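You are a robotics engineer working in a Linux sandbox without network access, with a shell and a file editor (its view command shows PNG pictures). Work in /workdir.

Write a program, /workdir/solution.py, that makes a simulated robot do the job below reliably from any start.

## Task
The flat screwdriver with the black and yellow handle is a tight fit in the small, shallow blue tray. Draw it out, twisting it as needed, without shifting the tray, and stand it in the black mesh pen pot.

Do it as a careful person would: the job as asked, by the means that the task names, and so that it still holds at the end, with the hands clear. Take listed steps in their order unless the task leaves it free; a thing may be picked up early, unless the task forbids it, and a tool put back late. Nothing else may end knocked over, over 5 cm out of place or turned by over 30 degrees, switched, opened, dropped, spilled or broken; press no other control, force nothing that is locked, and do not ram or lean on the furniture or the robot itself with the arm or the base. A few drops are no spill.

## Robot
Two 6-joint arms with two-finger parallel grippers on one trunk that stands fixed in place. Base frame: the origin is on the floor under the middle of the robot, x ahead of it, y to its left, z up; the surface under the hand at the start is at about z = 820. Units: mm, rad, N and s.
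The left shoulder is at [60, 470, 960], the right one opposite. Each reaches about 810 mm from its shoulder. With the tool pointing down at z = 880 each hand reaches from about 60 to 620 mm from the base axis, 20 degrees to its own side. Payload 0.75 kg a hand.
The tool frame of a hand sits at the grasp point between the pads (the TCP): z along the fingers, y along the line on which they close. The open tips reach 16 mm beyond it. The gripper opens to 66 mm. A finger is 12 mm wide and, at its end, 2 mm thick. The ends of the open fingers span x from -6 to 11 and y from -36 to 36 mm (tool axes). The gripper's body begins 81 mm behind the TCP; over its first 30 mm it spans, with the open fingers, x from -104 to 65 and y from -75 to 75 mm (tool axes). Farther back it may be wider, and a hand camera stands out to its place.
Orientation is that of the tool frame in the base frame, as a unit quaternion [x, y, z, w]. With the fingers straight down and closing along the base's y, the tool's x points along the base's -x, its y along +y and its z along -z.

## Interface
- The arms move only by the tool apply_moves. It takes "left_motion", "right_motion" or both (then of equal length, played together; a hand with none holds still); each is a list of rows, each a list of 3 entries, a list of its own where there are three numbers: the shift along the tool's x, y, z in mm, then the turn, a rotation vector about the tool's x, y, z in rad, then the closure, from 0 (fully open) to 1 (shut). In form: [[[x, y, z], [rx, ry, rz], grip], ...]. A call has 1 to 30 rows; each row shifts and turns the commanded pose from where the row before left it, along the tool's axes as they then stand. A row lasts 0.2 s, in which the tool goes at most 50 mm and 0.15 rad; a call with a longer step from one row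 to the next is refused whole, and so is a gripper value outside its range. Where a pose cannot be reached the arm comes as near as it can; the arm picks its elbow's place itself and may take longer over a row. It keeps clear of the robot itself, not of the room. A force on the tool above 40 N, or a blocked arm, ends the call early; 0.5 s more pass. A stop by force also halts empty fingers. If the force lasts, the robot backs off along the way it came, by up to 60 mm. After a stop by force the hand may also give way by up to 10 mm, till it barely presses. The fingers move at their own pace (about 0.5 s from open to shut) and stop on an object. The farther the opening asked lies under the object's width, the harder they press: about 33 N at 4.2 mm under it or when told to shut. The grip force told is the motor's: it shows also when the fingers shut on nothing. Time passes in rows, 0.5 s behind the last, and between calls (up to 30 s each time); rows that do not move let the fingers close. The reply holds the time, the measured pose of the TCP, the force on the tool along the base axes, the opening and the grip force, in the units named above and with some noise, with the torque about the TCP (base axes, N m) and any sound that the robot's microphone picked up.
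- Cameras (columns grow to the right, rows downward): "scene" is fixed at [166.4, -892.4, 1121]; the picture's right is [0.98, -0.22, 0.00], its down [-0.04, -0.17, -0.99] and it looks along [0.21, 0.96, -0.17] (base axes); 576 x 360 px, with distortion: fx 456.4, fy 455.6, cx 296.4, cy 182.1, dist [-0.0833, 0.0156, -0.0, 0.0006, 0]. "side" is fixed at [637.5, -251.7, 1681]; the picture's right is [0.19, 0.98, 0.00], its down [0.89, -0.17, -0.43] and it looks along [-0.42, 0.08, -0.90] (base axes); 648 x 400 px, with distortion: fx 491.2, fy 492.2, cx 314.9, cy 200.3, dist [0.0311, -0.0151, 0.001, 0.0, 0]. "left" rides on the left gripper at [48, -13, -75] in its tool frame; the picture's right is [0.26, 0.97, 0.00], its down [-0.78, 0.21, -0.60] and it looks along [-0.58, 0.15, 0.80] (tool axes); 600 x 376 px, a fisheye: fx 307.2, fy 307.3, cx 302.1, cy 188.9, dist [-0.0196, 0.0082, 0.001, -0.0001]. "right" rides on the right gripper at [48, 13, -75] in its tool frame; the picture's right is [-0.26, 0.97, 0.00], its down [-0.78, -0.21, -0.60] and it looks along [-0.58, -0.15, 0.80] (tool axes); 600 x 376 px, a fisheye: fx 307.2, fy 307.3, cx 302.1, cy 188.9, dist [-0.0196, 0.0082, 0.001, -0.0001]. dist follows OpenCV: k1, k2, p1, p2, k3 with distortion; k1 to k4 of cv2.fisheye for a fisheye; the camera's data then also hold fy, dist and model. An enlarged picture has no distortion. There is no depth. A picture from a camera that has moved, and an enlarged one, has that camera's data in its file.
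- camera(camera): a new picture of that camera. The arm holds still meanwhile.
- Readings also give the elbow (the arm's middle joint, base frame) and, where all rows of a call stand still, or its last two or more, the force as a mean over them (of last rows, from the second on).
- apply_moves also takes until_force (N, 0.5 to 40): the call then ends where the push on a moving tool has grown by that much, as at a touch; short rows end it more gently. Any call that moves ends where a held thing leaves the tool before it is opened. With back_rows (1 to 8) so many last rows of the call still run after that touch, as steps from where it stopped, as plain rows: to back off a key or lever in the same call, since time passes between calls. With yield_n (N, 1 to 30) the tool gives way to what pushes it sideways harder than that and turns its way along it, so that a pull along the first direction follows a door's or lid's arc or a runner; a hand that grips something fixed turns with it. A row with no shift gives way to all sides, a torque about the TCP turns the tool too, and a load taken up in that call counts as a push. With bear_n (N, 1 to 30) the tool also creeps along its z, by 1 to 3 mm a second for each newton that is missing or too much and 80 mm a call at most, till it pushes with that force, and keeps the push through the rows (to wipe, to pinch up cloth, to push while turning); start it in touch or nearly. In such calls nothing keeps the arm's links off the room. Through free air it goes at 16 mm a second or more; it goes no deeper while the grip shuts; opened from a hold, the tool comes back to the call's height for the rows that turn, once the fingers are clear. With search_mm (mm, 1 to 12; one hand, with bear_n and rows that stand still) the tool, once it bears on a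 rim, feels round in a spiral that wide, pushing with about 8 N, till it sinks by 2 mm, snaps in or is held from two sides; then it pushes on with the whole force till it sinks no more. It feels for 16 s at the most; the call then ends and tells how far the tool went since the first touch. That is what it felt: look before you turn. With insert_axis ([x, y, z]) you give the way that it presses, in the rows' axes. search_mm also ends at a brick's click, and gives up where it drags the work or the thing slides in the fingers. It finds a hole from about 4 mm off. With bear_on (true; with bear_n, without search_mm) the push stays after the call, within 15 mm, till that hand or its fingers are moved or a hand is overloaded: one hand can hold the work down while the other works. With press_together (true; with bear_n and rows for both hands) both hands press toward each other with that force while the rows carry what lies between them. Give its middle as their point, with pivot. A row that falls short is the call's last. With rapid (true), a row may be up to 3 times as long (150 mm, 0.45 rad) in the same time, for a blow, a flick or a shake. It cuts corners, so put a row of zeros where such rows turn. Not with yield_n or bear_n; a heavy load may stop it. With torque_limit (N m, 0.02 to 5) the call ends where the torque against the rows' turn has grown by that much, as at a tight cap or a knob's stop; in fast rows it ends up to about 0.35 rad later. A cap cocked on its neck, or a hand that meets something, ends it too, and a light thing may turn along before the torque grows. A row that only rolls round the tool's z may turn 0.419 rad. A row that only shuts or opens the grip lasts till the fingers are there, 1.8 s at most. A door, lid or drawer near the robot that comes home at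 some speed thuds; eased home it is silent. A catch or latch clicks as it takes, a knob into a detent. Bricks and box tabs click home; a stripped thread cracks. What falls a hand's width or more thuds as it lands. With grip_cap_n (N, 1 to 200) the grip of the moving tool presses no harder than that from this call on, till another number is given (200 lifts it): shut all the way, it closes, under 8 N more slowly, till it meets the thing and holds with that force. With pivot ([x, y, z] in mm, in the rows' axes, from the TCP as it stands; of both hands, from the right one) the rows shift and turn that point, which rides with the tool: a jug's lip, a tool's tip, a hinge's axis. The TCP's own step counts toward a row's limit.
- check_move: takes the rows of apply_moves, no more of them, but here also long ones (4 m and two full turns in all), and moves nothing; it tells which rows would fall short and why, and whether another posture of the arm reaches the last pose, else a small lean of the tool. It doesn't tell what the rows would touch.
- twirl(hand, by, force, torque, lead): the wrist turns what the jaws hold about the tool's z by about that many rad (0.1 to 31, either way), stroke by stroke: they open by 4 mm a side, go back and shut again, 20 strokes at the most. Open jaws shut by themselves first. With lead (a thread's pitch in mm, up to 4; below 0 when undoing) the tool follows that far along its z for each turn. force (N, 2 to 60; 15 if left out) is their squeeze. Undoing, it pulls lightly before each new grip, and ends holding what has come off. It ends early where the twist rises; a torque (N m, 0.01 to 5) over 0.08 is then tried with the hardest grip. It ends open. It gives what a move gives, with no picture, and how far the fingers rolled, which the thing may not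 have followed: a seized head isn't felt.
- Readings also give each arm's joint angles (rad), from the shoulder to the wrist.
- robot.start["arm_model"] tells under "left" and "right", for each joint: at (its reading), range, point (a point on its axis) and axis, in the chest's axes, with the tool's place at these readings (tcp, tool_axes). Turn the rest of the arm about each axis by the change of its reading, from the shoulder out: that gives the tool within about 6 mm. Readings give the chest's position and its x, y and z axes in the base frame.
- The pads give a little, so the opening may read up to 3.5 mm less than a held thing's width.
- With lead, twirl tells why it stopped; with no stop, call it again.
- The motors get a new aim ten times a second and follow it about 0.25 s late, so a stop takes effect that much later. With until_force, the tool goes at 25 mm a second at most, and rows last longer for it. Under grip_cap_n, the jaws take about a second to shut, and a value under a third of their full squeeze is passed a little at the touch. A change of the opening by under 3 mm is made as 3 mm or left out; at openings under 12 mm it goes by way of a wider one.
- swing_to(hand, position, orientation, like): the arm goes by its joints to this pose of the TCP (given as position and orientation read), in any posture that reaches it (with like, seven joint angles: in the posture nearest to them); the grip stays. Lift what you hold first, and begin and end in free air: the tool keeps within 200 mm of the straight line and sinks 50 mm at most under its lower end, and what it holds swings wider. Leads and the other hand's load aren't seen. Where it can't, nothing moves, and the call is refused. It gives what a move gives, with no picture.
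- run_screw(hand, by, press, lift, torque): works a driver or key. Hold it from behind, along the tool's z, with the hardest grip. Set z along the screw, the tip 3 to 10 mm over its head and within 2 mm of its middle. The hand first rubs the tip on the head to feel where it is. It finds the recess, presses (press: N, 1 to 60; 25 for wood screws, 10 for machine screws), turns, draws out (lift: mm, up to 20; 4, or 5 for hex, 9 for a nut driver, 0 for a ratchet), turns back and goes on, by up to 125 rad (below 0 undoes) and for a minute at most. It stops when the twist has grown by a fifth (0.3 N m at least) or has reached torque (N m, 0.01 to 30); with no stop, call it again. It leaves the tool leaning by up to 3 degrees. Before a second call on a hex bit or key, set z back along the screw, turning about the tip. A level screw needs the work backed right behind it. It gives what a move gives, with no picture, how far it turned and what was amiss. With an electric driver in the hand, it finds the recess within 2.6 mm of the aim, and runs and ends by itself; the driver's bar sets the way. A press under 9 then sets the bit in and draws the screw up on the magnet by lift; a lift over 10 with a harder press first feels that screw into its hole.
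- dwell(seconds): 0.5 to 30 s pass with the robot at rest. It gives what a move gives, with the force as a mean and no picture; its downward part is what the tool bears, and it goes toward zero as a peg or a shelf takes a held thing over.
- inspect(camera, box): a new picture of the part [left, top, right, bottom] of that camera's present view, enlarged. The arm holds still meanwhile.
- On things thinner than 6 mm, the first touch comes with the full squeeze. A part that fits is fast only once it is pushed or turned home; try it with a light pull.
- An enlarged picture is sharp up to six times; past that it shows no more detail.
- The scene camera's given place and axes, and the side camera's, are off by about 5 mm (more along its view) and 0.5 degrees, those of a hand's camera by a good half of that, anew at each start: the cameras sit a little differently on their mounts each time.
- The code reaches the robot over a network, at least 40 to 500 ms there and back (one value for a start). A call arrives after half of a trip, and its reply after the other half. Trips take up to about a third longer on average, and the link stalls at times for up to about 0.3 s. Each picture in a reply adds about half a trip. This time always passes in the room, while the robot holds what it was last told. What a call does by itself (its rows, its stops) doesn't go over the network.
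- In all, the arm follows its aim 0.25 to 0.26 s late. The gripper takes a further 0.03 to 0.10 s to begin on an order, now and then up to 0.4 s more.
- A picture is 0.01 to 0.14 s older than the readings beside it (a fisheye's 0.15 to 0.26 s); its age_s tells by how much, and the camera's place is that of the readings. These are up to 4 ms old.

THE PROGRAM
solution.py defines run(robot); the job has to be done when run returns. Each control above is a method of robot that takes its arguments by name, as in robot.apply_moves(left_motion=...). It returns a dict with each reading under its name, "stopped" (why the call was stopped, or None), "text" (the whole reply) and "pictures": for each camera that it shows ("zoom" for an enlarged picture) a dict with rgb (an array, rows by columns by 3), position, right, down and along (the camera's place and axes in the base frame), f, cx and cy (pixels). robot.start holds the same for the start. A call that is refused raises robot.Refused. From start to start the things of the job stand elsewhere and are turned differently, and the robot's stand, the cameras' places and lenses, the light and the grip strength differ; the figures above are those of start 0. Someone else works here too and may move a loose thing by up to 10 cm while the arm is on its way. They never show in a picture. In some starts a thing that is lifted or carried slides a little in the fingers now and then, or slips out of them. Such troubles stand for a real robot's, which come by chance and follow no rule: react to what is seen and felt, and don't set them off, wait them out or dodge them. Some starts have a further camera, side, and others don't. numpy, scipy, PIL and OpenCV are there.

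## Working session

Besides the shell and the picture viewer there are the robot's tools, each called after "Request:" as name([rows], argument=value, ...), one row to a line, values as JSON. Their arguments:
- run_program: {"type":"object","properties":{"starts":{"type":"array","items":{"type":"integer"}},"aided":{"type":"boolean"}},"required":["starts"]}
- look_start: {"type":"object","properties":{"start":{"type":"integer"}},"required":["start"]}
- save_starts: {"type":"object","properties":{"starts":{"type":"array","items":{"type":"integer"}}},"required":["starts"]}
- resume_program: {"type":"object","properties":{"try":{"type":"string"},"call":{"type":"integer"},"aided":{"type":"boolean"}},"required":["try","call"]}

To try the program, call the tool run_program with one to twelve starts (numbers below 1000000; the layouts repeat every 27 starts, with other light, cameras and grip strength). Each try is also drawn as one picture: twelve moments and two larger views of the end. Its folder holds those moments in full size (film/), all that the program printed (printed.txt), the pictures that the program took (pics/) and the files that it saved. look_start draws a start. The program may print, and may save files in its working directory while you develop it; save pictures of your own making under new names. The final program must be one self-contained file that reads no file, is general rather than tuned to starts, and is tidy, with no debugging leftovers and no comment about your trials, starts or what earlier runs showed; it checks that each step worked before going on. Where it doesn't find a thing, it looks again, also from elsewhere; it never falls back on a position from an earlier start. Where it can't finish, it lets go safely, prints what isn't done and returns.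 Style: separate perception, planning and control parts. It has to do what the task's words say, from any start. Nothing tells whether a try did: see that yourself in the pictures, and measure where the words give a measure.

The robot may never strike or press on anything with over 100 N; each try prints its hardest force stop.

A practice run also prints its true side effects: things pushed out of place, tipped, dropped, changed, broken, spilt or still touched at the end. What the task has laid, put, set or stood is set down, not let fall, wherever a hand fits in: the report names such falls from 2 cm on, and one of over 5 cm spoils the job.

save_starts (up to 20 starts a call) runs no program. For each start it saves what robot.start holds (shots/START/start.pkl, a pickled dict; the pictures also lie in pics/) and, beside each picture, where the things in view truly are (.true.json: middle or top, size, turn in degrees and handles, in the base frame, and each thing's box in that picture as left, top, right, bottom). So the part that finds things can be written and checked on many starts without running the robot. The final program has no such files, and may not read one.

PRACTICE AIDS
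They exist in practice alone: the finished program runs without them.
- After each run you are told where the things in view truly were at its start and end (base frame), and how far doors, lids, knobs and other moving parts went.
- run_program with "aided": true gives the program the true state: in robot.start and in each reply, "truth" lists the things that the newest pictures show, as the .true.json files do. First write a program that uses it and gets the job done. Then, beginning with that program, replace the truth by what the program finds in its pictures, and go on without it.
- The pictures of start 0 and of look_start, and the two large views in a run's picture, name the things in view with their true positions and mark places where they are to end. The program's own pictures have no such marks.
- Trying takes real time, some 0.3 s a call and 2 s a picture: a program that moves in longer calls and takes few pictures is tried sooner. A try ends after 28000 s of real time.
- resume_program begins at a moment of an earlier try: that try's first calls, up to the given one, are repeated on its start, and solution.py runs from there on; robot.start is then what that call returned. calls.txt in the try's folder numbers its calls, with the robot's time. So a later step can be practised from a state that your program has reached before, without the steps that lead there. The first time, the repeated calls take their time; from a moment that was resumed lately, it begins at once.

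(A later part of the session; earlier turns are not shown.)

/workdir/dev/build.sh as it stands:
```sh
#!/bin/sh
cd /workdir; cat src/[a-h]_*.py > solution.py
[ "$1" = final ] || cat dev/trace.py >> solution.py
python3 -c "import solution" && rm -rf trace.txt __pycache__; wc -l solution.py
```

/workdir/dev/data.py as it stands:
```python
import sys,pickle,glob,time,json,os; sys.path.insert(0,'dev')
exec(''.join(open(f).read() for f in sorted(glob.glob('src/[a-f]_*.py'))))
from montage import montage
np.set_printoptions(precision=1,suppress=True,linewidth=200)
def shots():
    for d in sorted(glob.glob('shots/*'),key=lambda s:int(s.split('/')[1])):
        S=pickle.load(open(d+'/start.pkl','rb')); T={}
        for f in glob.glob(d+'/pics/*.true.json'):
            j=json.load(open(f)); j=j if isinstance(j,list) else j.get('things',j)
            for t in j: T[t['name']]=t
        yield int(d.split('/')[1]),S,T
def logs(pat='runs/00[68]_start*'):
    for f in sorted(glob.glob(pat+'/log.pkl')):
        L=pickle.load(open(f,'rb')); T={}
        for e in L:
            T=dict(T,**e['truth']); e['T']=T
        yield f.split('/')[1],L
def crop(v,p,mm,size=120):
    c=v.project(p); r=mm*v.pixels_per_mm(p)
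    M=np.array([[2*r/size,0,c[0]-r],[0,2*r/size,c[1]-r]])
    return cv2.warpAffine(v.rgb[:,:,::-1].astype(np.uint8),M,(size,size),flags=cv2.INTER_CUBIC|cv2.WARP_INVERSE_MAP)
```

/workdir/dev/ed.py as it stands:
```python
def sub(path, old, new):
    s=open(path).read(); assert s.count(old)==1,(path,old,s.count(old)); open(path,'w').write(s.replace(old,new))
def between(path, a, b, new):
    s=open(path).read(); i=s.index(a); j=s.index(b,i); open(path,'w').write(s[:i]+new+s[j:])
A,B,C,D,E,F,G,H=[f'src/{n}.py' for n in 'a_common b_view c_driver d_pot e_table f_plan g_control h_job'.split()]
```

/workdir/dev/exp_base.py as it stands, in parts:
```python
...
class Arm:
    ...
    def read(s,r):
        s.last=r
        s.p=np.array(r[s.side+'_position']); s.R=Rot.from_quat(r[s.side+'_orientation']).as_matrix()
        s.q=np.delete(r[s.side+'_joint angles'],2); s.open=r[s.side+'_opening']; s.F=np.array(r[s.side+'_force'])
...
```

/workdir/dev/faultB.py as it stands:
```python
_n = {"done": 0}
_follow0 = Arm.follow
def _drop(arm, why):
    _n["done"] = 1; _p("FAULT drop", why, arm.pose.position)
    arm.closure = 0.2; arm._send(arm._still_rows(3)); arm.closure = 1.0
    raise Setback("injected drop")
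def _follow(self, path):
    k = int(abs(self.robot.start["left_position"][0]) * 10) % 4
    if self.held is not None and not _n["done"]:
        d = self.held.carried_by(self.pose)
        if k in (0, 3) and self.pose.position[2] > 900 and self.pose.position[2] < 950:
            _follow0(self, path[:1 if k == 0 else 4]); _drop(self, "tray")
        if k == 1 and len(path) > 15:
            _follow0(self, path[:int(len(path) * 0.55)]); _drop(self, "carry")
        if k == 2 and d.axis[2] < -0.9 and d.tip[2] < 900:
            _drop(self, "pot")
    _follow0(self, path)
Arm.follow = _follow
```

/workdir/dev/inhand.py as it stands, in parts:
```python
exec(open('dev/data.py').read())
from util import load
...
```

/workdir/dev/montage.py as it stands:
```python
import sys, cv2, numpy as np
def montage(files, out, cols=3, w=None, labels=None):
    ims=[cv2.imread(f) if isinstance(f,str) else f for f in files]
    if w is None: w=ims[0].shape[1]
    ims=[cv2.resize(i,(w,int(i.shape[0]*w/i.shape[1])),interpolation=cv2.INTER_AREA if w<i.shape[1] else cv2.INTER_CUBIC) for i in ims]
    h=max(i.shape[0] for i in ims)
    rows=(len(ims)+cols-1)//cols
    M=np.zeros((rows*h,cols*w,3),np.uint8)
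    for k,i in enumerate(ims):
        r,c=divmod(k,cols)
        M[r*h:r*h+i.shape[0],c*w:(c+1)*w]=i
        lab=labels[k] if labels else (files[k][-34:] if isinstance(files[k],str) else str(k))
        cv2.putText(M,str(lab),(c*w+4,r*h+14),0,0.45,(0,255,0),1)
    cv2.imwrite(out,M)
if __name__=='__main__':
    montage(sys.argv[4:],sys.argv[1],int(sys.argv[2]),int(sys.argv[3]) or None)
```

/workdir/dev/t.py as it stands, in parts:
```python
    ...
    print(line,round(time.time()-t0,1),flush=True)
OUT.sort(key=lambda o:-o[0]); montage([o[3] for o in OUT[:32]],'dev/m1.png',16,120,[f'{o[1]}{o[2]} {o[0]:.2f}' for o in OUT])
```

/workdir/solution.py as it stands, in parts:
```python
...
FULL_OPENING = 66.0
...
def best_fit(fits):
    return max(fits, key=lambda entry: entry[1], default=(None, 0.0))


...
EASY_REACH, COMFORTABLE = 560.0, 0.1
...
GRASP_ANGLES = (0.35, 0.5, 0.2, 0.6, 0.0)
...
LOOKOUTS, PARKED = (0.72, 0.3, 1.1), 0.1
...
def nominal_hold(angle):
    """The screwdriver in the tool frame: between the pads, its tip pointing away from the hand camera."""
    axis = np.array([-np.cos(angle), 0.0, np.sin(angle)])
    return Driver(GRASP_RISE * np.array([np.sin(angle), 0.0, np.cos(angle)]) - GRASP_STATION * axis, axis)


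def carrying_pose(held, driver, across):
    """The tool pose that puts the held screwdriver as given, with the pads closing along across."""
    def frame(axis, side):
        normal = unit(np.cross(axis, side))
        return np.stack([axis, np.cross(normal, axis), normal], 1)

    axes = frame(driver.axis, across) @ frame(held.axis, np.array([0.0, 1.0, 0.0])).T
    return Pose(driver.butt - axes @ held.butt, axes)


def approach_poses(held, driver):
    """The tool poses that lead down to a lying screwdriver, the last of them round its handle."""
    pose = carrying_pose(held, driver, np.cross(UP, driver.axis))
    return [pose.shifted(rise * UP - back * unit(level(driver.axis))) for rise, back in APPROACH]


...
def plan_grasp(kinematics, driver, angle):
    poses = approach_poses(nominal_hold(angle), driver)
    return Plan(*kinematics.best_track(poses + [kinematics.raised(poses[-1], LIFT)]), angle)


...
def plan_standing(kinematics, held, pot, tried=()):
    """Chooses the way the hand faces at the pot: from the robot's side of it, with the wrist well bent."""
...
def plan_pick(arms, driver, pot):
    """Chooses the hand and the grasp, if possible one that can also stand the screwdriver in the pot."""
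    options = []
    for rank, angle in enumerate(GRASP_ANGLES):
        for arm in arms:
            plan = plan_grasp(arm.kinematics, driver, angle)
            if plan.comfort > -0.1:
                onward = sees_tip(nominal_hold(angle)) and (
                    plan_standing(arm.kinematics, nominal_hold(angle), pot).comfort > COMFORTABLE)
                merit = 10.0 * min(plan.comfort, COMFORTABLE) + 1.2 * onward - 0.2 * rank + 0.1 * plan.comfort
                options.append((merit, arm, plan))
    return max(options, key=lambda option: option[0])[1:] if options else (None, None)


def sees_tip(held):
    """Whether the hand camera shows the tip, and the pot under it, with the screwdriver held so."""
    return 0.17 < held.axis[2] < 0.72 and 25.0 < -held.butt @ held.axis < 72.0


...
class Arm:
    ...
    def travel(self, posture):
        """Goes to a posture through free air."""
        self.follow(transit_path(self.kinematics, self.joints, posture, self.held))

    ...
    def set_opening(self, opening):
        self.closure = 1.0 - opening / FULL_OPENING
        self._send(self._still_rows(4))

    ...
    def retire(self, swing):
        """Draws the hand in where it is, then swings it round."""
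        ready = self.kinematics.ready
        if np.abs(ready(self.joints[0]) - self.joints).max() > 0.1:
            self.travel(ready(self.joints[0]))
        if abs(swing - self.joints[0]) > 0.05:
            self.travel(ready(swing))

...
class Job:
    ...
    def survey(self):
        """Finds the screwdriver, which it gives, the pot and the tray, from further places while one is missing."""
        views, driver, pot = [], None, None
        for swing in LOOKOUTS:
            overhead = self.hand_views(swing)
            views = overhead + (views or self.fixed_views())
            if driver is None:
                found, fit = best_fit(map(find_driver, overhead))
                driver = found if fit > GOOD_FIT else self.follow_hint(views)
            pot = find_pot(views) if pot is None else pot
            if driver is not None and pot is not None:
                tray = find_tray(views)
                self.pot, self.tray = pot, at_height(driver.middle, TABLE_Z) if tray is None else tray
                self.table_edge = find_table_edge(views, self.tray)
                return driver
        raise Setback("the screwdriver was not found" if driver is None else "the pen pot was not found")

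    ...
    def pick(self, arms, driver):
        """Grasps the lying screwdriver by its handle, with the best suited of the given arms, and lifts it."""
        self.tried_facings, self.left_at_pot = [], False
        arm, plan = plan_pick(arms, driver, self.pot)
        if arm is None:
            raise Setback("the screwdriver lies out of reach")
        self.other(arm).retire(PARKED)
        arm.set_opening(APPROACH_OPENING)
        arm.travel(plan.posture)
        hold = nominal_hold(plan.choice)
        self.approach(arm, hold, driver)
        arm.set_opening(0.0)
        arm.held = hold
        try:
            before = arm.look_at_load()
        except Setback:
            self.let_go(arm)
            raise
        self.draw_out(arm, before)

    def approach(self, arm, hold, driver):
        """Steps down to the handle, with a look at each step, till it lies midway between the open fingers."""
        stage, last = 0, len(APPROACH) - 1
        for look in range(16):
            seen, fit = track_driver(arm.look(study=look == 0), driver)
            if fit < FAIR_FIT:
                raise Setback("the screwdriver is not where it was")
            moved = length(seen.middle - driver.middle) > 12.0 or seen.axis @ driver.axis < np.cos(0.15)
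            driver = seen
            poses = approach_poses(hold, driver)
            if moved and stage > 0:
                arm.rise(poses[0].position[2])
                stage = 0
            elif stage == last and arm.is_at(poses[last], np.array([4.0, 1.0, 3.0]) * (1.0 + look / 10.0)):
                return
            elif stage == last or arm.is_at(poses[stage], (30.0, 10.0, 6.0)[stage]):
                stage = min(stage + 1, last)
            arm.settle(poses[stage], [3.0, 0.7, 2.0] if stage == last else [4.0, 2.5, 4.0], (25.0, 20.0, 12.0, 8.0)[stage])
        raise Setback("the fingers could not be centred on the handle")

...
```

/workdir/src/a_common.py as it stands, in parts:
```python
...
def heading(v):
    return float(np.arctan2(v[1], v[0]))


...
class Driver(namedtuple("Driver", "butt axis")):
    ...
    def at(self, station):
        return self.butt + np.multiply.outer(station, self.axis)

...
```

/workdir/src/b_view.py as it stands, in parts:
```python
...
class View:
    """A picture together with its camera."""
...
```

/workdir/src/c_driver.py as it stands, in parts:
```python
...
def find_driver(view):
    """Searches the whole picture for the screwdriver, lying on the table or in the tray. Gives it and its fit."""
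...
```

```bash
cd /workdir && for s in 10 15 25; do ls runs/016_start$s/pics/*.png | sed -n '12,30p' | xargs -n1 basename | tr '\n' ' '; echo; done; for s in 0 16 26; do echo "--- $s"; awk '/FAULT/{f=1} f' runs/016_start$s/trace.txt | grep -E "==|!!|fit |find_driver" | head -30; done
```

```text
034_right.png 038_right.png 041_right.png 045_right.png 056_right.png 060_left.png 061_scene.png 062_side.png 066_right.png 069_left.png 070_scene.png 071_side.png 075_right.png 079_left.png 080_scene.png 081_side.png 085_right.png 088_left.png 089_scene.png 
027_right.png 031_right.png 034_right.png 038_right.png 048_right.png 052_left.png 053_scene.png 054_side.png 058_right.png 061_left.png 062_scene.png 063_side.png 067_right.png 071_left.png 072_scene.png 073_side.png 077_right.png 080_left.png 081_scene.png 
029_right.png 033_right.png 036_right.png 040_right.png 044_right.png 053_right.png 057_left.png 058_scene.png 059_side.png 062_right.png 066_left.png 070_right.png 073_left.png 077_right.png 080_left.png 084_right.png 088_left.png 092_right.png 095_left.png 
--- 0
!! draw_out injected drop
!! pick injected drop
== recover []
== survey []
  find_driver None 0.0
  find_driver None 0.0
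== follow_hint ['']
  find_driver None 0.0
  find_driver None 0.0
  find_driver None 0.0
  find_driver (array([ 401.1, -244.4,  870.2]), array([33.5, -9.4])) 0.77
  find_driver None 0.0
  find_driver (array([ 350.6, -255.4,  880.8]), array([-125. ,    4.1])) 0.72
== pick ['', '']
  fit (array([ 312.6, -319.5,  805.4]), array([-121.1,   24.2])) 0.0
  find_driver None 0.0
!! pick the screwdriver is not where it was
== recover []
== survey []
  find_driver (array([ 406.2, -253.4,  872.6]), array([ 36.5, -17.1])) 0.84
  find_driver None 0.0
== pick ['', '']
  fit (array([ 398.6, -255.2,  872.5]), array([ 37.8, -18.5])) 0.88
  fit (array([ 398. , -254.8,  874.2]), array([ 37.5, -18.8])) 0.88
  fit (array([ 398.2, -252.4,  873.7]), array([ 37.9, -18.8])) 0.88
  fit (array([ 399.2, -251.8,  873.1]), array([ 38. , -19.1])) 0.88
  fit (array([ 400.2, -250.4,  871.2]), array([ 38.4, -18.2])) 0.84
  fit (array([ 400. , -250.3,  871.4]), array([ 38.1, -18.4])) 0.85
== draw_out ['right', '']
  fit (array([ 397.1, -252.4,  898.8]), array([ 38.3, -18.6])) 0.85
--- 16
!! draw_out injected drop
!! pick injected drop
== recover []
== survey []
  find_driver None 0.0
  find_driver None 0.0
== follow_hint ['']
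  find_driver None 0.0
  find_driver None 0.0
  find_driver (array([ 396.3, -205.6,  877.6]), array([36. , -4.1])) 0.87
  find_driver (array([ 399.1, -198.4,  874.3]), array([31.3, -7.9])) 0.86
  find_driver None 0.0
  find_driver (array([ 390.1, -231. ,  880.1]), array([34.9, -1.9])) 0.79
== pick ['', '']
  fit (array([ 415.7, -191.5,  847.5]), array([ 23.8, -11.6])) 0.0
  find_driver (array([ 395.4, -195. ,  883.4]), array([35.8, -2.7])) 0.9
  fit (array([ 393.6, -196.4,  886.1]), array([35.8, -3.7])) 0.89
  fit (array([ 393.5, -196.3,  884.8]), array([35.1, -4.1])) 0.89
  fit (array([ 394.2, -196. ,  882.8]), array([35. , -3.4])) 0.87
  fit (array([ 394.7, -196.1,  881.2]), array([35.6, -2.8])) 0.83
  fit (array([ 393.4, -196.2,  881.7]), array([35.7, -3. ])) 0.82
  fit (array([ 394.1, -196.7,  881.5]), array([35.8, -2.8])) 0.83
== draw_out ['right', '']
  fit (array([ 395. , -196.8,  910.8]), array([35.7, -3.3])) 0.83
  fit (array([ 392. , -196.4, 1030.7]), array([36.1, -3.5])) 0.82
== deliver ['right']
== stand ['right', (np.float64(0.29), np.float64(0.815765293637607))]
== scan_for_pot ['right', '']
  fit (array([ 304.4,   97.6, 1136.6]), array([-113.9,  -87.7])) 0.87
== enter_pot ['right', '']
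--- 26
!! draw_out injected drop
!! pick injected drop
== recover []
== survey []
  find_driver None 0.0
  find_driver None 0.0
== follow_hint ['']
  find_driver None 0.0
  find_driver None 0.0
  find_driver (array([ 408.3, -191.4,  876.7]), array([-144.3,    2.5])) 0.79
  find_driver (array([ 393.6, -195.5,  875.6]), array([36.6, -5.9])) 0.81
  find_driver None 0.0
  find_driver (array([ 390.8, -185.7,  866.4]), array([36.6, -2.7])) 0.73
== pick ['', '']
  fit (array([ 397. , -203. ,  881.5]), array([32.9, -5.5])) 0.89
  fit (array([ 397.3, -204. ,  883.1]), array([32.9, -6.1])) 0.89
  fit (array([ 397.6, -201.6,  881.2]), array([33.1, -5.6])) 0.89
  fit (array([ 397.8, -199. ,  880.5]), array([32.9, -5.6])) 0.87
  fit (array([ 398. , -197.9,  879.8]), array([33.3, -4.8])) 0.84
  fit (array([ 398.6, -198.9,  879.7]), array([33.5, -4.8])) 0.84
== draw_out ['right', '']
  fit (array([ 400. , -198.9,  907.4]), array([33. , -5.2])) 0.85
  fit (array([ 399.8, -200.1, 1029.8]), array([32.7, -5.3])) 0.85
== deliver ['right']
== stand ['right', (np.float64(0.32), np.float64(0.23245888394229552))]
== scan_for_pot ['right', '']
  fit (array([ 419.7,  -24.3, 1143.2]), array([-149.6,  -88. ])) 0.86
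== enter_pot ['right', '']
  fit (array([ 413.3,    6.8, 1102.4]), array([-165.2,  -86.9])) 0.87
  fit (array([ 427. ,    9.5, 1052.1]), array([-162.2,  -82. ])) 0.87
```

```bash
cd /workdir && cat > dev/t7.py <<'EOF'
exec(open('dev/data.py').read())
def load(p):
    j=json.load(open(p+'.json')); j['rgb']=cv2.imread(p+'.png')[:,:,::-1]; return View(j)
cases={10:(['056_right','066_right','075_right','060_left','061_scene','062_side'],[443,-202,867]),
       15:(['048_right','058_right','067_right','052_left','053_scene','054_side'],[423,-117,870]),
       25:(['053_right','070_right','062_right','057_left','058_scene','059_side'],[587,-79,869])}
ims=[];labs=[]
for s,(names,mid) in cases.items():
    vs=[load(f'runs/016_start{s}/pics/{n}') for n in names]
    for v,n in zip(vs,names):
        ims.append(crop(v,np.array(mid,float),170,210)); labs.append(f'{s} {n}')
    for v,n in zip(vs,names):
        y=v.yellow; v.rgb=np.repeat(y[...,None]*255,3,2); ims.append(crop(v,np.array(mid,float),170,210)); labs.append('')
montage(ims,'dev/m1.png',6,None,labs)
EOF
python3 dev/t7.py
```

```text
(no output)
```

View /workdir/dev/m1.png

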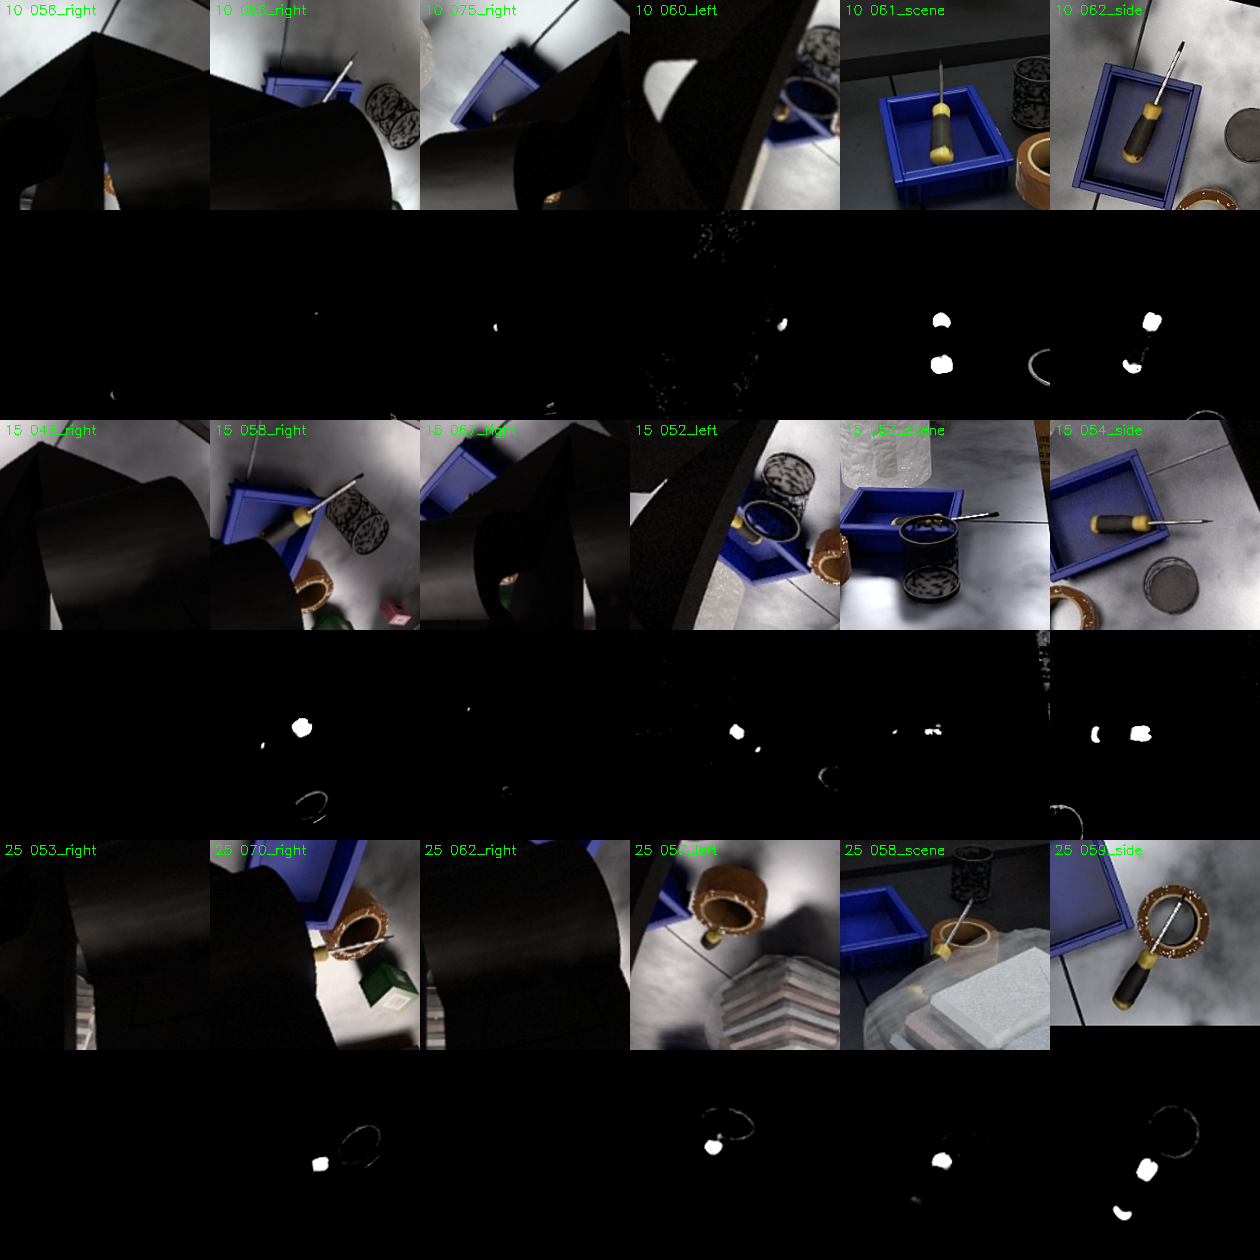

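```bash
cd /workdir && cat > dev/t8.py <<'EOF'
exec(open('dev/data.py').read())
def load(p):
    j=json.load(open(p+'.json')); j['rgb']=cv2.imread(p+'.png')[:,:,::-1]; return View(j)
cases={10:(['061_scene','062_side'],[443,-202,867]),
       15:(['058_right','053_scene','054_side'],[423,-117,870]),
       25:(['058_scene','059_side'],[587,-79,869])}
for s,(names,mid) in cases.items():
    for n in names:
        v=load(f'runs/016_start{s}/pics/{n}')
        d,f=find_driver(v)
        print(s,n,mid,None if d is None else (d.at(107),np.degrees([heading(d.axis),np.arcsin(d.axis[2])])),round(f,2))
EOF
python3 dev/t8.py; grep -n "find_driver (" runs/016_start10/trace.txt | sed -n '1,12p'; for f in runs/01[0-3]_start{2,48,101}/printed.txt; do [ -f $f ] && echo $f && cat $f; done
```

```text
10 061_scene [443, -202, 867] (array([ 466.5, -213.6,  882.9]), array([168.2,   8.4])) 0.82
10 062_side [443, -202, 867] (array([ 435.2, -201.9,  866.2]), array([168.5,  12.4])) 0.73
15 058_right [423, -117, 870] None 0.0
15 053_scene [423, -117, 870] None 0.0
15 054_side [423, -117, 870] (array([ 426.7, -119.4,  881.7]), array([154.3,  21.2])) 0.74
25 058_scene [587, -79, 869] None 0.0
25 059_side [587, -79, 869] (array([593.7, -83.7, 838.8]), array([129.7,  14.5])) 0.75
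8:  find_driver (array([ 447.2, -235.6,  878.8]), array([35.7, -3.3])) 0.85
85:  find_driver (array([ 521.8, -225.2,  874.7]), array([168.2,   8.4])) 0.82
86:  find_driver (array([ 489.7, -213.2,  853.2]), array([168.5,  11.4])) 0.73
92:  find_driver (array([ 472. , -133.7,  873.3]), array([ 7.5, -8.5])) 0.0
105:  find_driver (array([ 521.8, -225.2,  874.7]), array([168.2,   8.4])) 0.82
106:  find_driver (array([ 489.7, -213.2,  853.2]), array([168.5,  11.4])) 0.73
112:  find_driver (array([ 474. , -138.2,  872.7]), array([ 4.2, -8. ])) 0.01
118:  find_driver (array([ 476.3, -145. ,  873.2]), array([ 5.2, -8.6])) 0.01
121:  find_driver (array([ 476.3, -145. ,  873.2]), array([ 5.2, -8.6])) 0.01
126:  find_driver (array([ 521.8, -225.2,  874.7]), array([168.2,   8.4])) 0.82
127:  find_driver (array([ 489.7, -213.2,  853.2]), array([168.5,  11.4])) 0.73
133:  find_driver (array([ 471.8, -134.5,  872.3]), array([ 7. , -8.7])) 0.0
runs/011_start2/printed.txt
Trying again: the left arm was stopped: stopped in row 7 (left hand): the held thing left the tool; the commanded pose is now the measured one.
Done: the screwdriver stands in the pen pot.
runs/013_start101/printed.txt
Trying again: the screwdriver is not where it was.
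Trying again: the left arm was stopped: stopped in row 7 (left hand): the held thing left the tool; the commanded pose is now the measured one.
Done: the screwdriver stands in the pen pot.
```

```bash
cd /workdir && cp -r src dev/src_v2 && cat > dev/e1.py <<'EOF'
exec(open('dev/ed.py').read())
sub(G,'''        """Draws the hand in where it is, then swings it round."""
        ready = self.kinematics.ready
        if np.abs(ready(self.joints[0]) - self.joints).max() > 0.1:
            self.travel(ready(self.joints[0]))
''','''        """Draws the hand in where it is, then swings it round. Empty fingers open, to clear the camera's view."""
        ready = self.kinematics.ready
        if np.abs(ready(self.joints[0]) - self.joints).max() > 0.1:
            self.travel(ready(self.joints[0]))
        if not self.held and self.closure > 0.0:
            self.set_opening(FULL_OPENING)
''')
sub(H,'''                found, fit = best_fit(map(find_driver, overhead))
''','''                found, fit = best_fit(map(find_driver, views if swing == LOOKOUTS[-1] else overhead))
''')
sub(F,'''def carrying_pose(held''','''def grasp_hold(angle, driver):
    """The hold to aim for. Where the blade is propped up the hand does not lean with it, to keep clear of the table."""
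    return nominal_hold(angle - max(np.arcsin(driver.axis[2]) - 0.1, 0.0))


def carrying_pose(held''')
sub(F,'''    poses = approach_poses(nominal_hold(angle), driver)
''','''    poses = approach_poses(grasp_hold(angle, driver), driver)
''')
sub(F,'''    for rank, angle in enumerate(GRASP_ANGLES):
        for arm in arms:
            plan = plan_grasp(arm.kinematics, driver, angle)
            if plan.comfort > -0.1:
                onward = sees_tip(nominal_hold(angle)) and (
                    plan_standing(arm.kinematics, nominal_hold(angle), pot).comfort > COMFORTABLE)
''','''    for rank, angle in enumerate(GRASP_ANGLES):
        hold = grasp_hold(angle, driver)
        for arm in arms:
            plan = plan_grasp(arm.kinematics, driver, angle)
            if plan.comfort > -0.1:
                onward = sees_tip(hold) and plan_standing(arm.kinematics, hold, pot).comfort > COMFORTABLE
''')
sub(H,'''        hold = nominal_hold(plan.choice)
        self.approach(arm, hold, driver)
''','''        hold = self.approach(arm, plan.choice, driver)
''')
sub(H,'''    def approach(self, arm, hold, driver):
        """Steps down to the handle, with a look at each step, till it lies midway between the open fingers."""
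''','''    def approach(self, arm, angle, driver):
        """Steps down to the handle, with a look at each step, till it lies midway between the open fingers.
        Gives the hold that shutting them will make."""
''')
sub(H,'''            driver = seen
            poses = approach_poses(hold, driver)
''','''            driver, hold = seen, grasp_hold(angle, seen)
            poses = approach_poses(hold, driver)
''')
sub(H,'''(1.0 + look / 10.0)):
                return
''','''(1.0 + look / 10.0)):
                return hold
''')
EOF
python3 dev/e1.py && dev/build.sh && cat dev/faultB.py >> solution.py && python3 -c "import solution" && rm -rf trace.txt __pycache__
```

```text
1244 solution.py
```

Request:
run_program(starts=[10,15,25,1,13,0])

```text
start 10: the program ran to its end; ended at 322 s after 220 calls; force stops 0; side effects: none; picture: runs/017_start10/film.png
truly, at the start (base frame, mm): flat screwdriver middle [493.0, -217.0, 880.0], turned 35.0 degrees; desk pen pot top [456.0, -46.0, 824.0], turned -104.0 degrees; parts tray middle [500.0, -220.0, 845.0], turned 0.0 degrees; pen pot middle [456.0, -46.0, 869.0], turned -104.0 degrees; film roll middle [590.0, -480.0, 990.0], turned 0.0 degrees; tape roll middle [610.0, -80.0, 844.0], turned 0.0 degrees
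truly, at the end (base frame, mm): flat screwdriver middle [486.0, -36.0, 919.0], turned -144.0 degrees; desk pen pot top [455.0, -46.0, 824.0], turned -104.0 degrees; parts tray middle [500.0, -220.0, 845.0], turned 0.0 degrees; film roll middle [590.0, -480.0, 990.0], turned -1.0 degrees
Trying again: injected drop.
Trying again: the pen pot is not under the tip.
Done: the screwdriver stands in the pen pot.

start 15: the program ran to its end; ended at 645 s after 511 calls; force stops 0; side effects: none; picture: runs/017_start15/film.png
truly, at the start (base frame, mm): flat screwdriver middle [493.0, -167.0, 880.0], turned 35.0 degrees; desk pen pot top [425.0, -11.0, 824.0], turned -39.0 degrees; parts tray middle [500.0, -170.0, 845.0], turned 0.0 degrees; pen pot middle [425.0, -11.0, 869.0], turned -39.0 degrees; tape roll middle [610.0, -30.0, 844.0], turned 0.0 degrees; film roll middle [590.0, -430.0, 990.0], turned 0.0 degrees
truly, at the end (base frame, mm): flat screwdriver middle [418.0, -135.0, 872.0], turned 165.0 degrees; desk pen pot top [425.0, -11.0, 824.0], turned -39.0 degrees; parts tray middle [499.0, -170.0, 845.0], turned 0.0 degrees; film roll middle [590.0, -430.0, 990.0], turned 0.0 degrees
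Trying again: injected drop.
Trying again: the screwdriver lies out of reach.
Trying again: the screwdriver lies out of reach.
Trying again: the screwdriver lies out of reach.
Trying again: the screwdriver lies out of reach.
Trying again: the screwdriver lies out of reach.
Trying again: the screwdriver lies out of reach.
Trying again: the screwdriver lies out of reach.
Trying again: the screwdriver lies out of reach.
Trying again: the screwdriver lies out of reach.
Trying again: the screwdriver lies out of reach.
Trying again: the screwdriver lies out of reach.
Trying again: the screwdriver lies out of reach.
Trying again: the screwdriver lies out of reach.
Trying again: the screwdriver lies out of reach.
Not done: the screwdriver does not stand in the pen pot; the screwdriver lies out of reach.

start 25: the program ran to its end; ended at 176 s after 129 calls; force stops 0; side effects: none; picture: runs/017_start25/film.png
truly, at the start (base frame, mm): flat screwdriver middle [443.0, -167.0, 880.0], turned 35.0 degrees; desk pen pot top [350.0, 80.0, 824.0], turned -69.0 degrees; parts tray middle [450.0, -170.0, 845.0], turned 0.0 degrees; pen pot middle [350.0, 80.0, 869.0], turned -69.0 degrees; tape roll middle [560.0, -30.0, 844.0], turned 0.0 degrees; film roll middle [540.0, -430.0, 990.0], turned 0.0 degrees; tea box middle [720.0, 150.0, 855.0], turned 70.0 degrees; soap box middle [650.0, 350.0, 850.0], turned 80.0 degrees
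truly, at the end (base frame, mm): flat screwdriver middle [567.0, -104.0, 859.0], turned 123.0 degrees; desk pen pot top [350.0, 80.0, 824.0], turned -69.0 degrees; parts tray middle [450.0, -170.0, 845.0], turned 0.0 degrees; film roll middle [540.0, -430.0, 990.0], turned 0.0 degrees; earbud box middle [600.0, 600.0, 875.0], turned 100.0 degrees
Trying again: injected drop.
Trying again: the screwdriver lies out of reach.
Trying again: the screwdriver lies out of reach.
Trying again: the screwdriver lies out of reach.
Trying again: the screwdriver lies out of reach.
Trying again: the screwdriver lies out of reach.
Trying again: the screwdriver lies out of reach.
Trying again: the screwdriver lies out of reach.
Trying again: the screwdriver lies out of reach.
Trying again: the screwdriver lies out of reach.
Trying again: the screwdriver lies out of reach.
Trying again: the screwdriver lies out of reach.
Trying again: the screwdriver lies out of reach.
Trying again: the screwdriver lies out of reach.
Trying again: the screwdriver lies out of reach.
Not done: the screwdriver does not stand in the pen pot; the screwdriver lies out of reach.

start 1: the program ran to its end; ended at 427 s after 247 calls; force stops 5, the hardest at 40 N; side effects: bag roll was pushed out of place; bag roll is still touched; kept flat screwdriver was dropped, not set down; picture: runs/017_start1/film.png
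truly, at the start (base frame, mm): flat screwdriver middle [443.0, -217.0, 880.0], turned 35.0 degrees; desk pen pot top [341.0, 37.0, 824.0], turned 38.0 degrees; parts tray middle [450.0, -220.0, 845.0], turned 0.0 degrees; pen pot middle [341.0, 37.0, 869.0], turned 38.0 degrees; tape roll middle [560.0, -80.0, 844.0], turned 0.0 degrees; film roll middle [540.0, -480.0, 990.0], turned 0.0 degrees; tea box middle [720.0, 100.0, 855.0], turned 70.0 degrees; soap box middle [650.0, 300.0, 850.0], turned 80.0 degrees
truly, at the end (base frame, mm): flat screwdriver middle [482.0, -205.0, 858.0], turned 118.0 degrees; desk pen pot top [341.0, 37.0, 824.0], turned 38.0 degrees; parts tray middle [458.0, -234.0, 845.0], turned -3.0 degrees; film roll middle [263.0, -513.0, 993.0], turned -162.0 degrees; earbud box middle [600.0, 550.0, 875.0], turned 100.0 degrees
Trying again: injected drop.
Trying again: the screwdriver is not where it was.
Trying again: the screwdriver is not where it was.
Trying again: the screwdriver is not where it was.
Trying again: the right arm was stopped: stopped in row 25 (right hand): the arm was blocked (upper arm on something outside); the commanded pose is now the measured one.
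Trying again: the right arm was stopped: stopped in row 26 (right hand): the arm was blocked; the commanded pose is now the measured one.
Trying again: the right arm was stopped: stopped in row 25 (right hand): the arm was blocked (upper arm on something outside); the commanded pose is now the measured one.
Trying again: the right arm was stopped: stopped in row 22 (right hand): the force on the tool passed its limit at 40 N (the readings are from after the stop); the commanded pose is now the measured one.
Trying again: the right arm was stopped: stopped in row 25 (right hand): the arm was blocked (upper arm on something outside); the commanded pose is now the measured one.
Trying again: the right arm was stopped: stopped in row 21 (right hand): the force on the tool passed its limit at 40 N (the readings are from after the stop); the commanded pose is now the measured one.
Trying again: the right arm was stopped: stopped in row 5 (right hand): the force on the tool passed its limit at 40 N (the readings are from after the stop); the commanded pose is now the measured one.
Trying again: the right arm was stopped: stopped in row 25 (right hand): the arm was blocked (upper arm on something outside); the commanded pose is now the measured one.
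Trying again: the right arm was stopped: stopped in row 25 (right hand): the arm was blocked (upper arm on something outside); the commanded pose is now the measured one.
Trying again: the right arm was stopped: stopped in row 25 (right hand): the arm was blocked (upper arm on something outside); the commanded pose is now the measured one.
Trying again: the right arm was stopped: stopped in row 22 (right hand): the force on the tool passed its limit at 40 N (the readings are from after the stop); the commanded pose is now the measured one.
Not done: the screwdriver does not stand in the pen pot; the right arm was stopped: stopped in row 22 (right hand): the force on the tool passed its limit at 40 N (the readings are from after the stop); the commanded pose is now the measured one.

start 13: the program ran to its end; ended at 247 s after 190 calls; force stops 0; side effects: none; picture: runs/017_start13/film.png
truly, at the start (base frame, mm): flat screwdriver middle [443.0, -217.0, 880.0], turned 35.0 degrees; desk pen pot top [465.0, 112.0, 824.0], turned -103.0 degrees; parts tray middle [450.0, -220.0, 845.0], turned 0.0 degrees; pen pot middle [465.0, 112.0, 869.0], turned -103.0 degrees; tape roll middle [560.0, -80.0, 844.0], turned 0.0 degrees; film roll middle [540.0, -480.0, 990.0], turned 0.0 degrees
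truly, at the end (base frame, mm): flat screwdriver middle [493.0, 116.0, 921.0], turned -180.0 degrees; desk pen pot top [463.0, 112.0, 824.0], turned -103.0 degrees; parts tray middle [450.0, -221.0, 845.0], turned 1.0 degrees; film roll middle [540.0, -480.0, 990.0], turned 0.0 degrees; pen pot middle [463.0, 112.0, 869.0], turned -103.0 degrees
Trying again: injected drop.
Done: the screwdriver stands in the pen pot.

start 0: the program ran to its end; ended at 171 s after 105 calls; force stops 0; side effects: none; picture: runs/017_start0/film.png
truly, at the start (base frame, mm): flat screwdriver middle [443.0, -217.0, 880.0], turned 35.0 degrees; desk pen pot top [380.0, -60.0, 824.0], turned 89.0 degrees; parts tray middle [450.0, -220.0, 845.0], turned 0.0 degrees; pen pot middle [380.0, -60.0, 869.0], turned 89.0 degrees; film roll middle [540.0, -480.0, 990.0], turned 0.0 degrees; tape roll middle [560.0, -80.0, 844.0], turned 0.0 degrees
truly, at the end (base frame, mm): flat screwdriver middle [407.0, -68.0, 922.0], turned 166.0 degrees; desk pen pot top [378.0, -60.0, 824.0], turned 89.0 degrees; parts tray middle [448.0, -220.0, 845.0], turned 0.0 degrees; film roll middle [540.0, -480.0, 990.0], turned 0.0 degrees; pen pot middle [378.0, -60.0, 869.0], turned 89.0 degrees
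Trying again: injected drop.
Done: the screwdriver stands in the pen pot.
```

View /workdir/runs/017_start1/film.png

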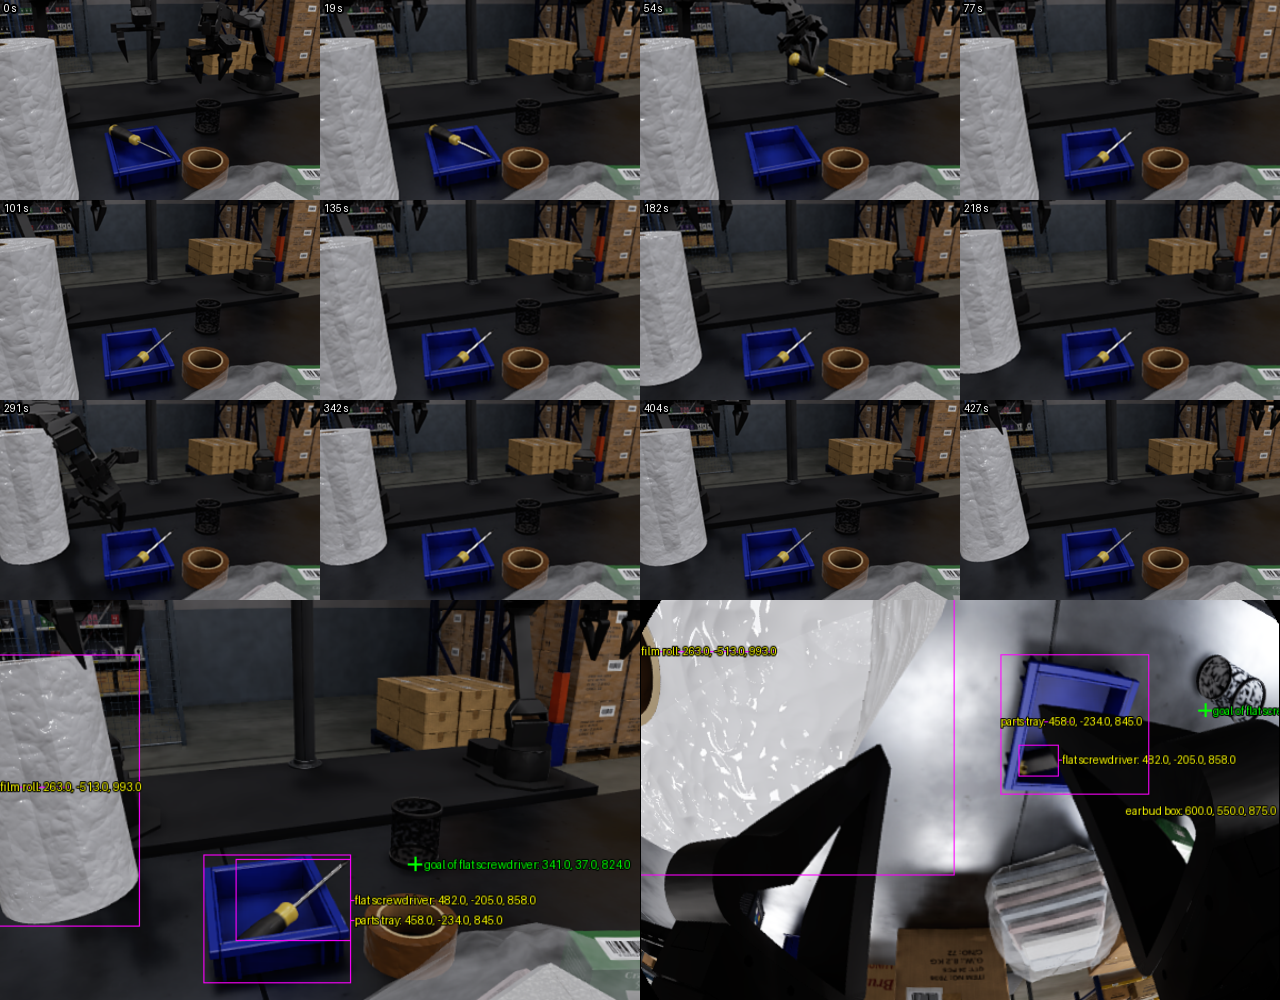

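```bash
cd /workdir; awk '/FAULT/{f=1} f' runs/017_start1/trace.txt | grep -v "  look" | cut -c1-190 | head -90
```

```text
FAULT drop carry [ 410.  -133.3 1070.4]
!! stand injected drop
!! deliver injected drop
== recover []
== confirm []
  travel r [ 193.2 -283.2 1164.6] [ 54.7 -21.4  91.3  -0.2 109.6   0. ] dq [-0.5 -0.2 -0.8 -0.2  0.4  0. ]
  travel r [ 233.5 -315.4 1159.9] [ 41.4 -20.8  91.7   0.3 109.2   0. ] dq [ 0.2  0.5 -0.4  0.3  0.  -0. ]
  travel l [ 230.8  318.8 1160.1] [ 42.3 -22.1  92.8  -0.9 108.6   0.3] dq [ 1.  -0.8  0.7 -0.9 -0.6  0.3]
  in_pot None 0.0
  in_pot None 0.0
  in_pot (array([262.7,  91.8, 965.7]), array([-10.1, -75.8])) 0.0
  in_pot (array([382.9,  46.4, 948.9]), array([-146.2,  -80.4])) 0.0
  travel r [ 280.4 -405.  1159.3] [ 16.5 -21.6  92.5  -0.1 108.7  -0.5] dq [-0.7 -0.3  0.4 -0.1 -0.5 -0.5]
  travel l [ 280.4  398.6 1157.6] [ 16.9 -20.5  92.    1.3 109.5   0.1] dq [-0.3  0.8 -0.1  1.3  0.3  0.1]
  in_pot (array([369.9,  65.3, 952.5]), array([ 62. , -65.3])) 0.0
  in_pot None 0.0
  in_pot None 0.0
  in_pot (array([382.9,  46.4, 948.9]), array([-146.2,  -80.4])) 0.0
  travel r [ 164.9 -264.  1160.4] [ 63.9 -20.7  91.5  -1.  109.8   0.4] dq [ 0.9  0.6 -0.6 -1.   0.6  0.4]
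  travel l [ 165.3  266.6 1162.8] [ 64.  -21.9  92.1  -1.6 108.9   0.5] dq [ 1.  -0.6  0.  -1.6 -0.3  0.5]
  in_pot None 0.0
  in_pot (array([329.1, -32.5, 964. ]), array([103.1, -66.9])) -0.0
  in_pot (array([263.9,  91. , 966.4]), array([ -7.7, -76.2])) 0.0
  in_pot (array([382.9,  46.4, 948.9]), array([-146.2,  -80.4])) 0.0
== survey []
  travel r [ 231.2 -318.5 1161.5] [ 40.7 -21.8  92.2   1.  109.   -0.2] dq [-0.6 -0.5  0.1  1.  -0.2 -0.2]
  travel l [ 233.6  318.2 1154.4] [ 40.5 -20.4  92.5   0.8 109.6  -1. ] dq [-0.7  0.9  0.4  0.8  0.4 -1. ]
  find_driver (array([ 487.8, -238.3,  845.7]), array([126.3,  13.8])) 0.7
  find_driver None 0.0
== follow_hint ['']
  find_driver (array([ 487.8, -238.3,  845.7]), array([126.3,  13.8])) 0.7
  find_driver None 0.0
  find_driver None 0.0
  find_driver (array([ 513.2, -250.1,  861. ]), array([115.7,   3.1])) 0.67
  travel r [ 264.6 -360.9 1157.6] [ 28.3 -20.8  92.2  -0.3 109.1  -0.2] dq [-0.1  0.5  0.1 -0.3 -0.1 -0.2]
  find_driver (array([ 487.5, -235.8,  837.4]), array([119.7,   6.6])) 0.63
  find_pot [325.1  48.2 820. ]
  find_tray [ 448.3 -228.   820. ]
  edge 200.0
== pick ['', '']
  travel l [ 290.9  451.4 1163.5] [  4.3 -21.4  91.5   0.4 108.9  -0.9] dq [-1.4 -0.2 -0.6  0.4 -0.3 -0.9]
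  travel r [ 516.8 -278.1  974.8] [  13.    33.6   60.8   25.1   93.7 -108.7] dq [ 1.8  0.2 -0.8  0.7  0.3  0.1]
  fit (array([ 503.7, -250.5,  849.3]), array([123.8,  14.8])) 0.0
  find_driver None 0.0
!! pick the screwdriver is not where it was
== recover []
== survey []
  travel r [ 282.2 -426.3 1161.1] [ 11.2 -22.4  92.8  -0.2 108.7  -0.2] dq [-0.6 -1.1  0.7 -0.2 -0.5 -0.2]
  travel r [ 232.5 -316.7 1162.1] [ 42.2 -20.8  91.3  -0.7 109.8   0.4] dq [ 1.   0.5 -0.8 -0.7  0.6  0.4]
  travel l [ 228.9  314.3 1159.4] [ 43.4 -21.1  92.   -0.9 109.5   2.1] dq [ 2.1  0.2 -0.1 -0.9  0.3  2.1]
  find_driver (array([ 488.2, -238.8,  844.7]), array([125.4,  13.6])) 0.7
  find_driver None 0.0
== follow_hint ['']
  find_driver (array([ 488.2, -238.8,  844.7]), array([125.4,  13.6])) 0.7
  find_driver None 0.0
  find_driver None 0.0
  find_driver (array([ 512.8, -250.5,  861.8]), array([115.5,   2.6])) 0.68
  travel r [ 259.9 -361.4 1160. ] [ 27.7 -22.   92.7   0.9 108.9  -0.9] dq [-0.7 -0.7  0.6  0.9 -0.3 -0.9]
  find_driver (array([ 487.2, -235.9,  837.6]), array([118.7,   6.1])) 0.59
  find_pot [324.8  48.2 820. ]
  find_tray [ 448. -228.  820.]
  edge 200.0
== pick ['', '']
  travel l [ 289.2  450.5 1159.6] [  3.7 -21.6  92.5   1.4 108.6  -2. ] dq [-2.  -0.3  0.4  1.4 -0.6 -2. ]
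  travel r [ 516.6 -282.2  973.2] [  12.7   32.9   62.1   24.4   92.6 -107.6] dq [ 1.6  0.2 -0.7 -0.1  0.   0.6]
  fit (array([ 502.4, -251.2,  849.6]), array([122.1,  14.7])) 0.0
  find_driver None 0.0
!! pick the screwdriver is not where it was
== recover []
== survey []
  travel r [ 282.1 -427.9 1164.4] [ 10.5 -22.2  92.    0.3 109.4  -1.2] dq [-1.1 -0.9 -0.1  0.3  0.2 -1.2]
  travel r [ 235.3 -314.3 1152.6] [ 41.9 -20.7  93.1  -0.4 108.1   0.2] dq [ 0.6  0.6  1.  -0.4 -1.1  0.2]
  travel l [ 231.7  316.2 1160.4] [ 43.  -20.9  91.7  -1.4 109.7   1.7] dq [ 1.7  0.4 -0.4 -1.4  0.5  1.7]
  find_driver (array([ 488.3, -238.9,  845. ]), array([125. ,  13.4])) 0.71
  find_driver None 0.0
== follow_hint ['']
  find_driver (array([ 488.3, -238.9,  845. ]), array([125. ,  13.4])) 0.71
  find_driver None 0.0
  find_driver None 0.0
  find_driver (array([ 512.7, -250.7,  862.9]), array([115.7,   3.5])) 0.66
  travel r [ 260.7 -361.2 1163.1] [ 27.8 -21.4  91.5   0.8 109.8  -0.2] dq [-0.6 -0.2 -0.6  0.8  0.6 -0.2]
  find_driver (array([ 486.6, -235.9,  839.2]), array([118.8,   6.7])) 0.6
  find_pot [324.6  48.3 820. ]
  find_tray [ 452. -228.  820.]
  edge 200.0
== pick ['', '']
  travel l [ 288.2  449.1 1160.4] [  4.3 -21.7  92.4   1.2 108.9  -1.6] dq [-1.4 -0.4  0.3  1.2 -0.3 -1.6]
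  travel r [ 516.4 -285.1  973.5] [  12.5   32.7   62.3   24.3   92.8 -107.9] dq [ 1.3  0.1 -0.4 -0.2  0.   0.3]
  fit (array([ 502.9, -250.8,  849.5]), array([122.5,  14.9])) 0.0
  find_driver None 0.0
```

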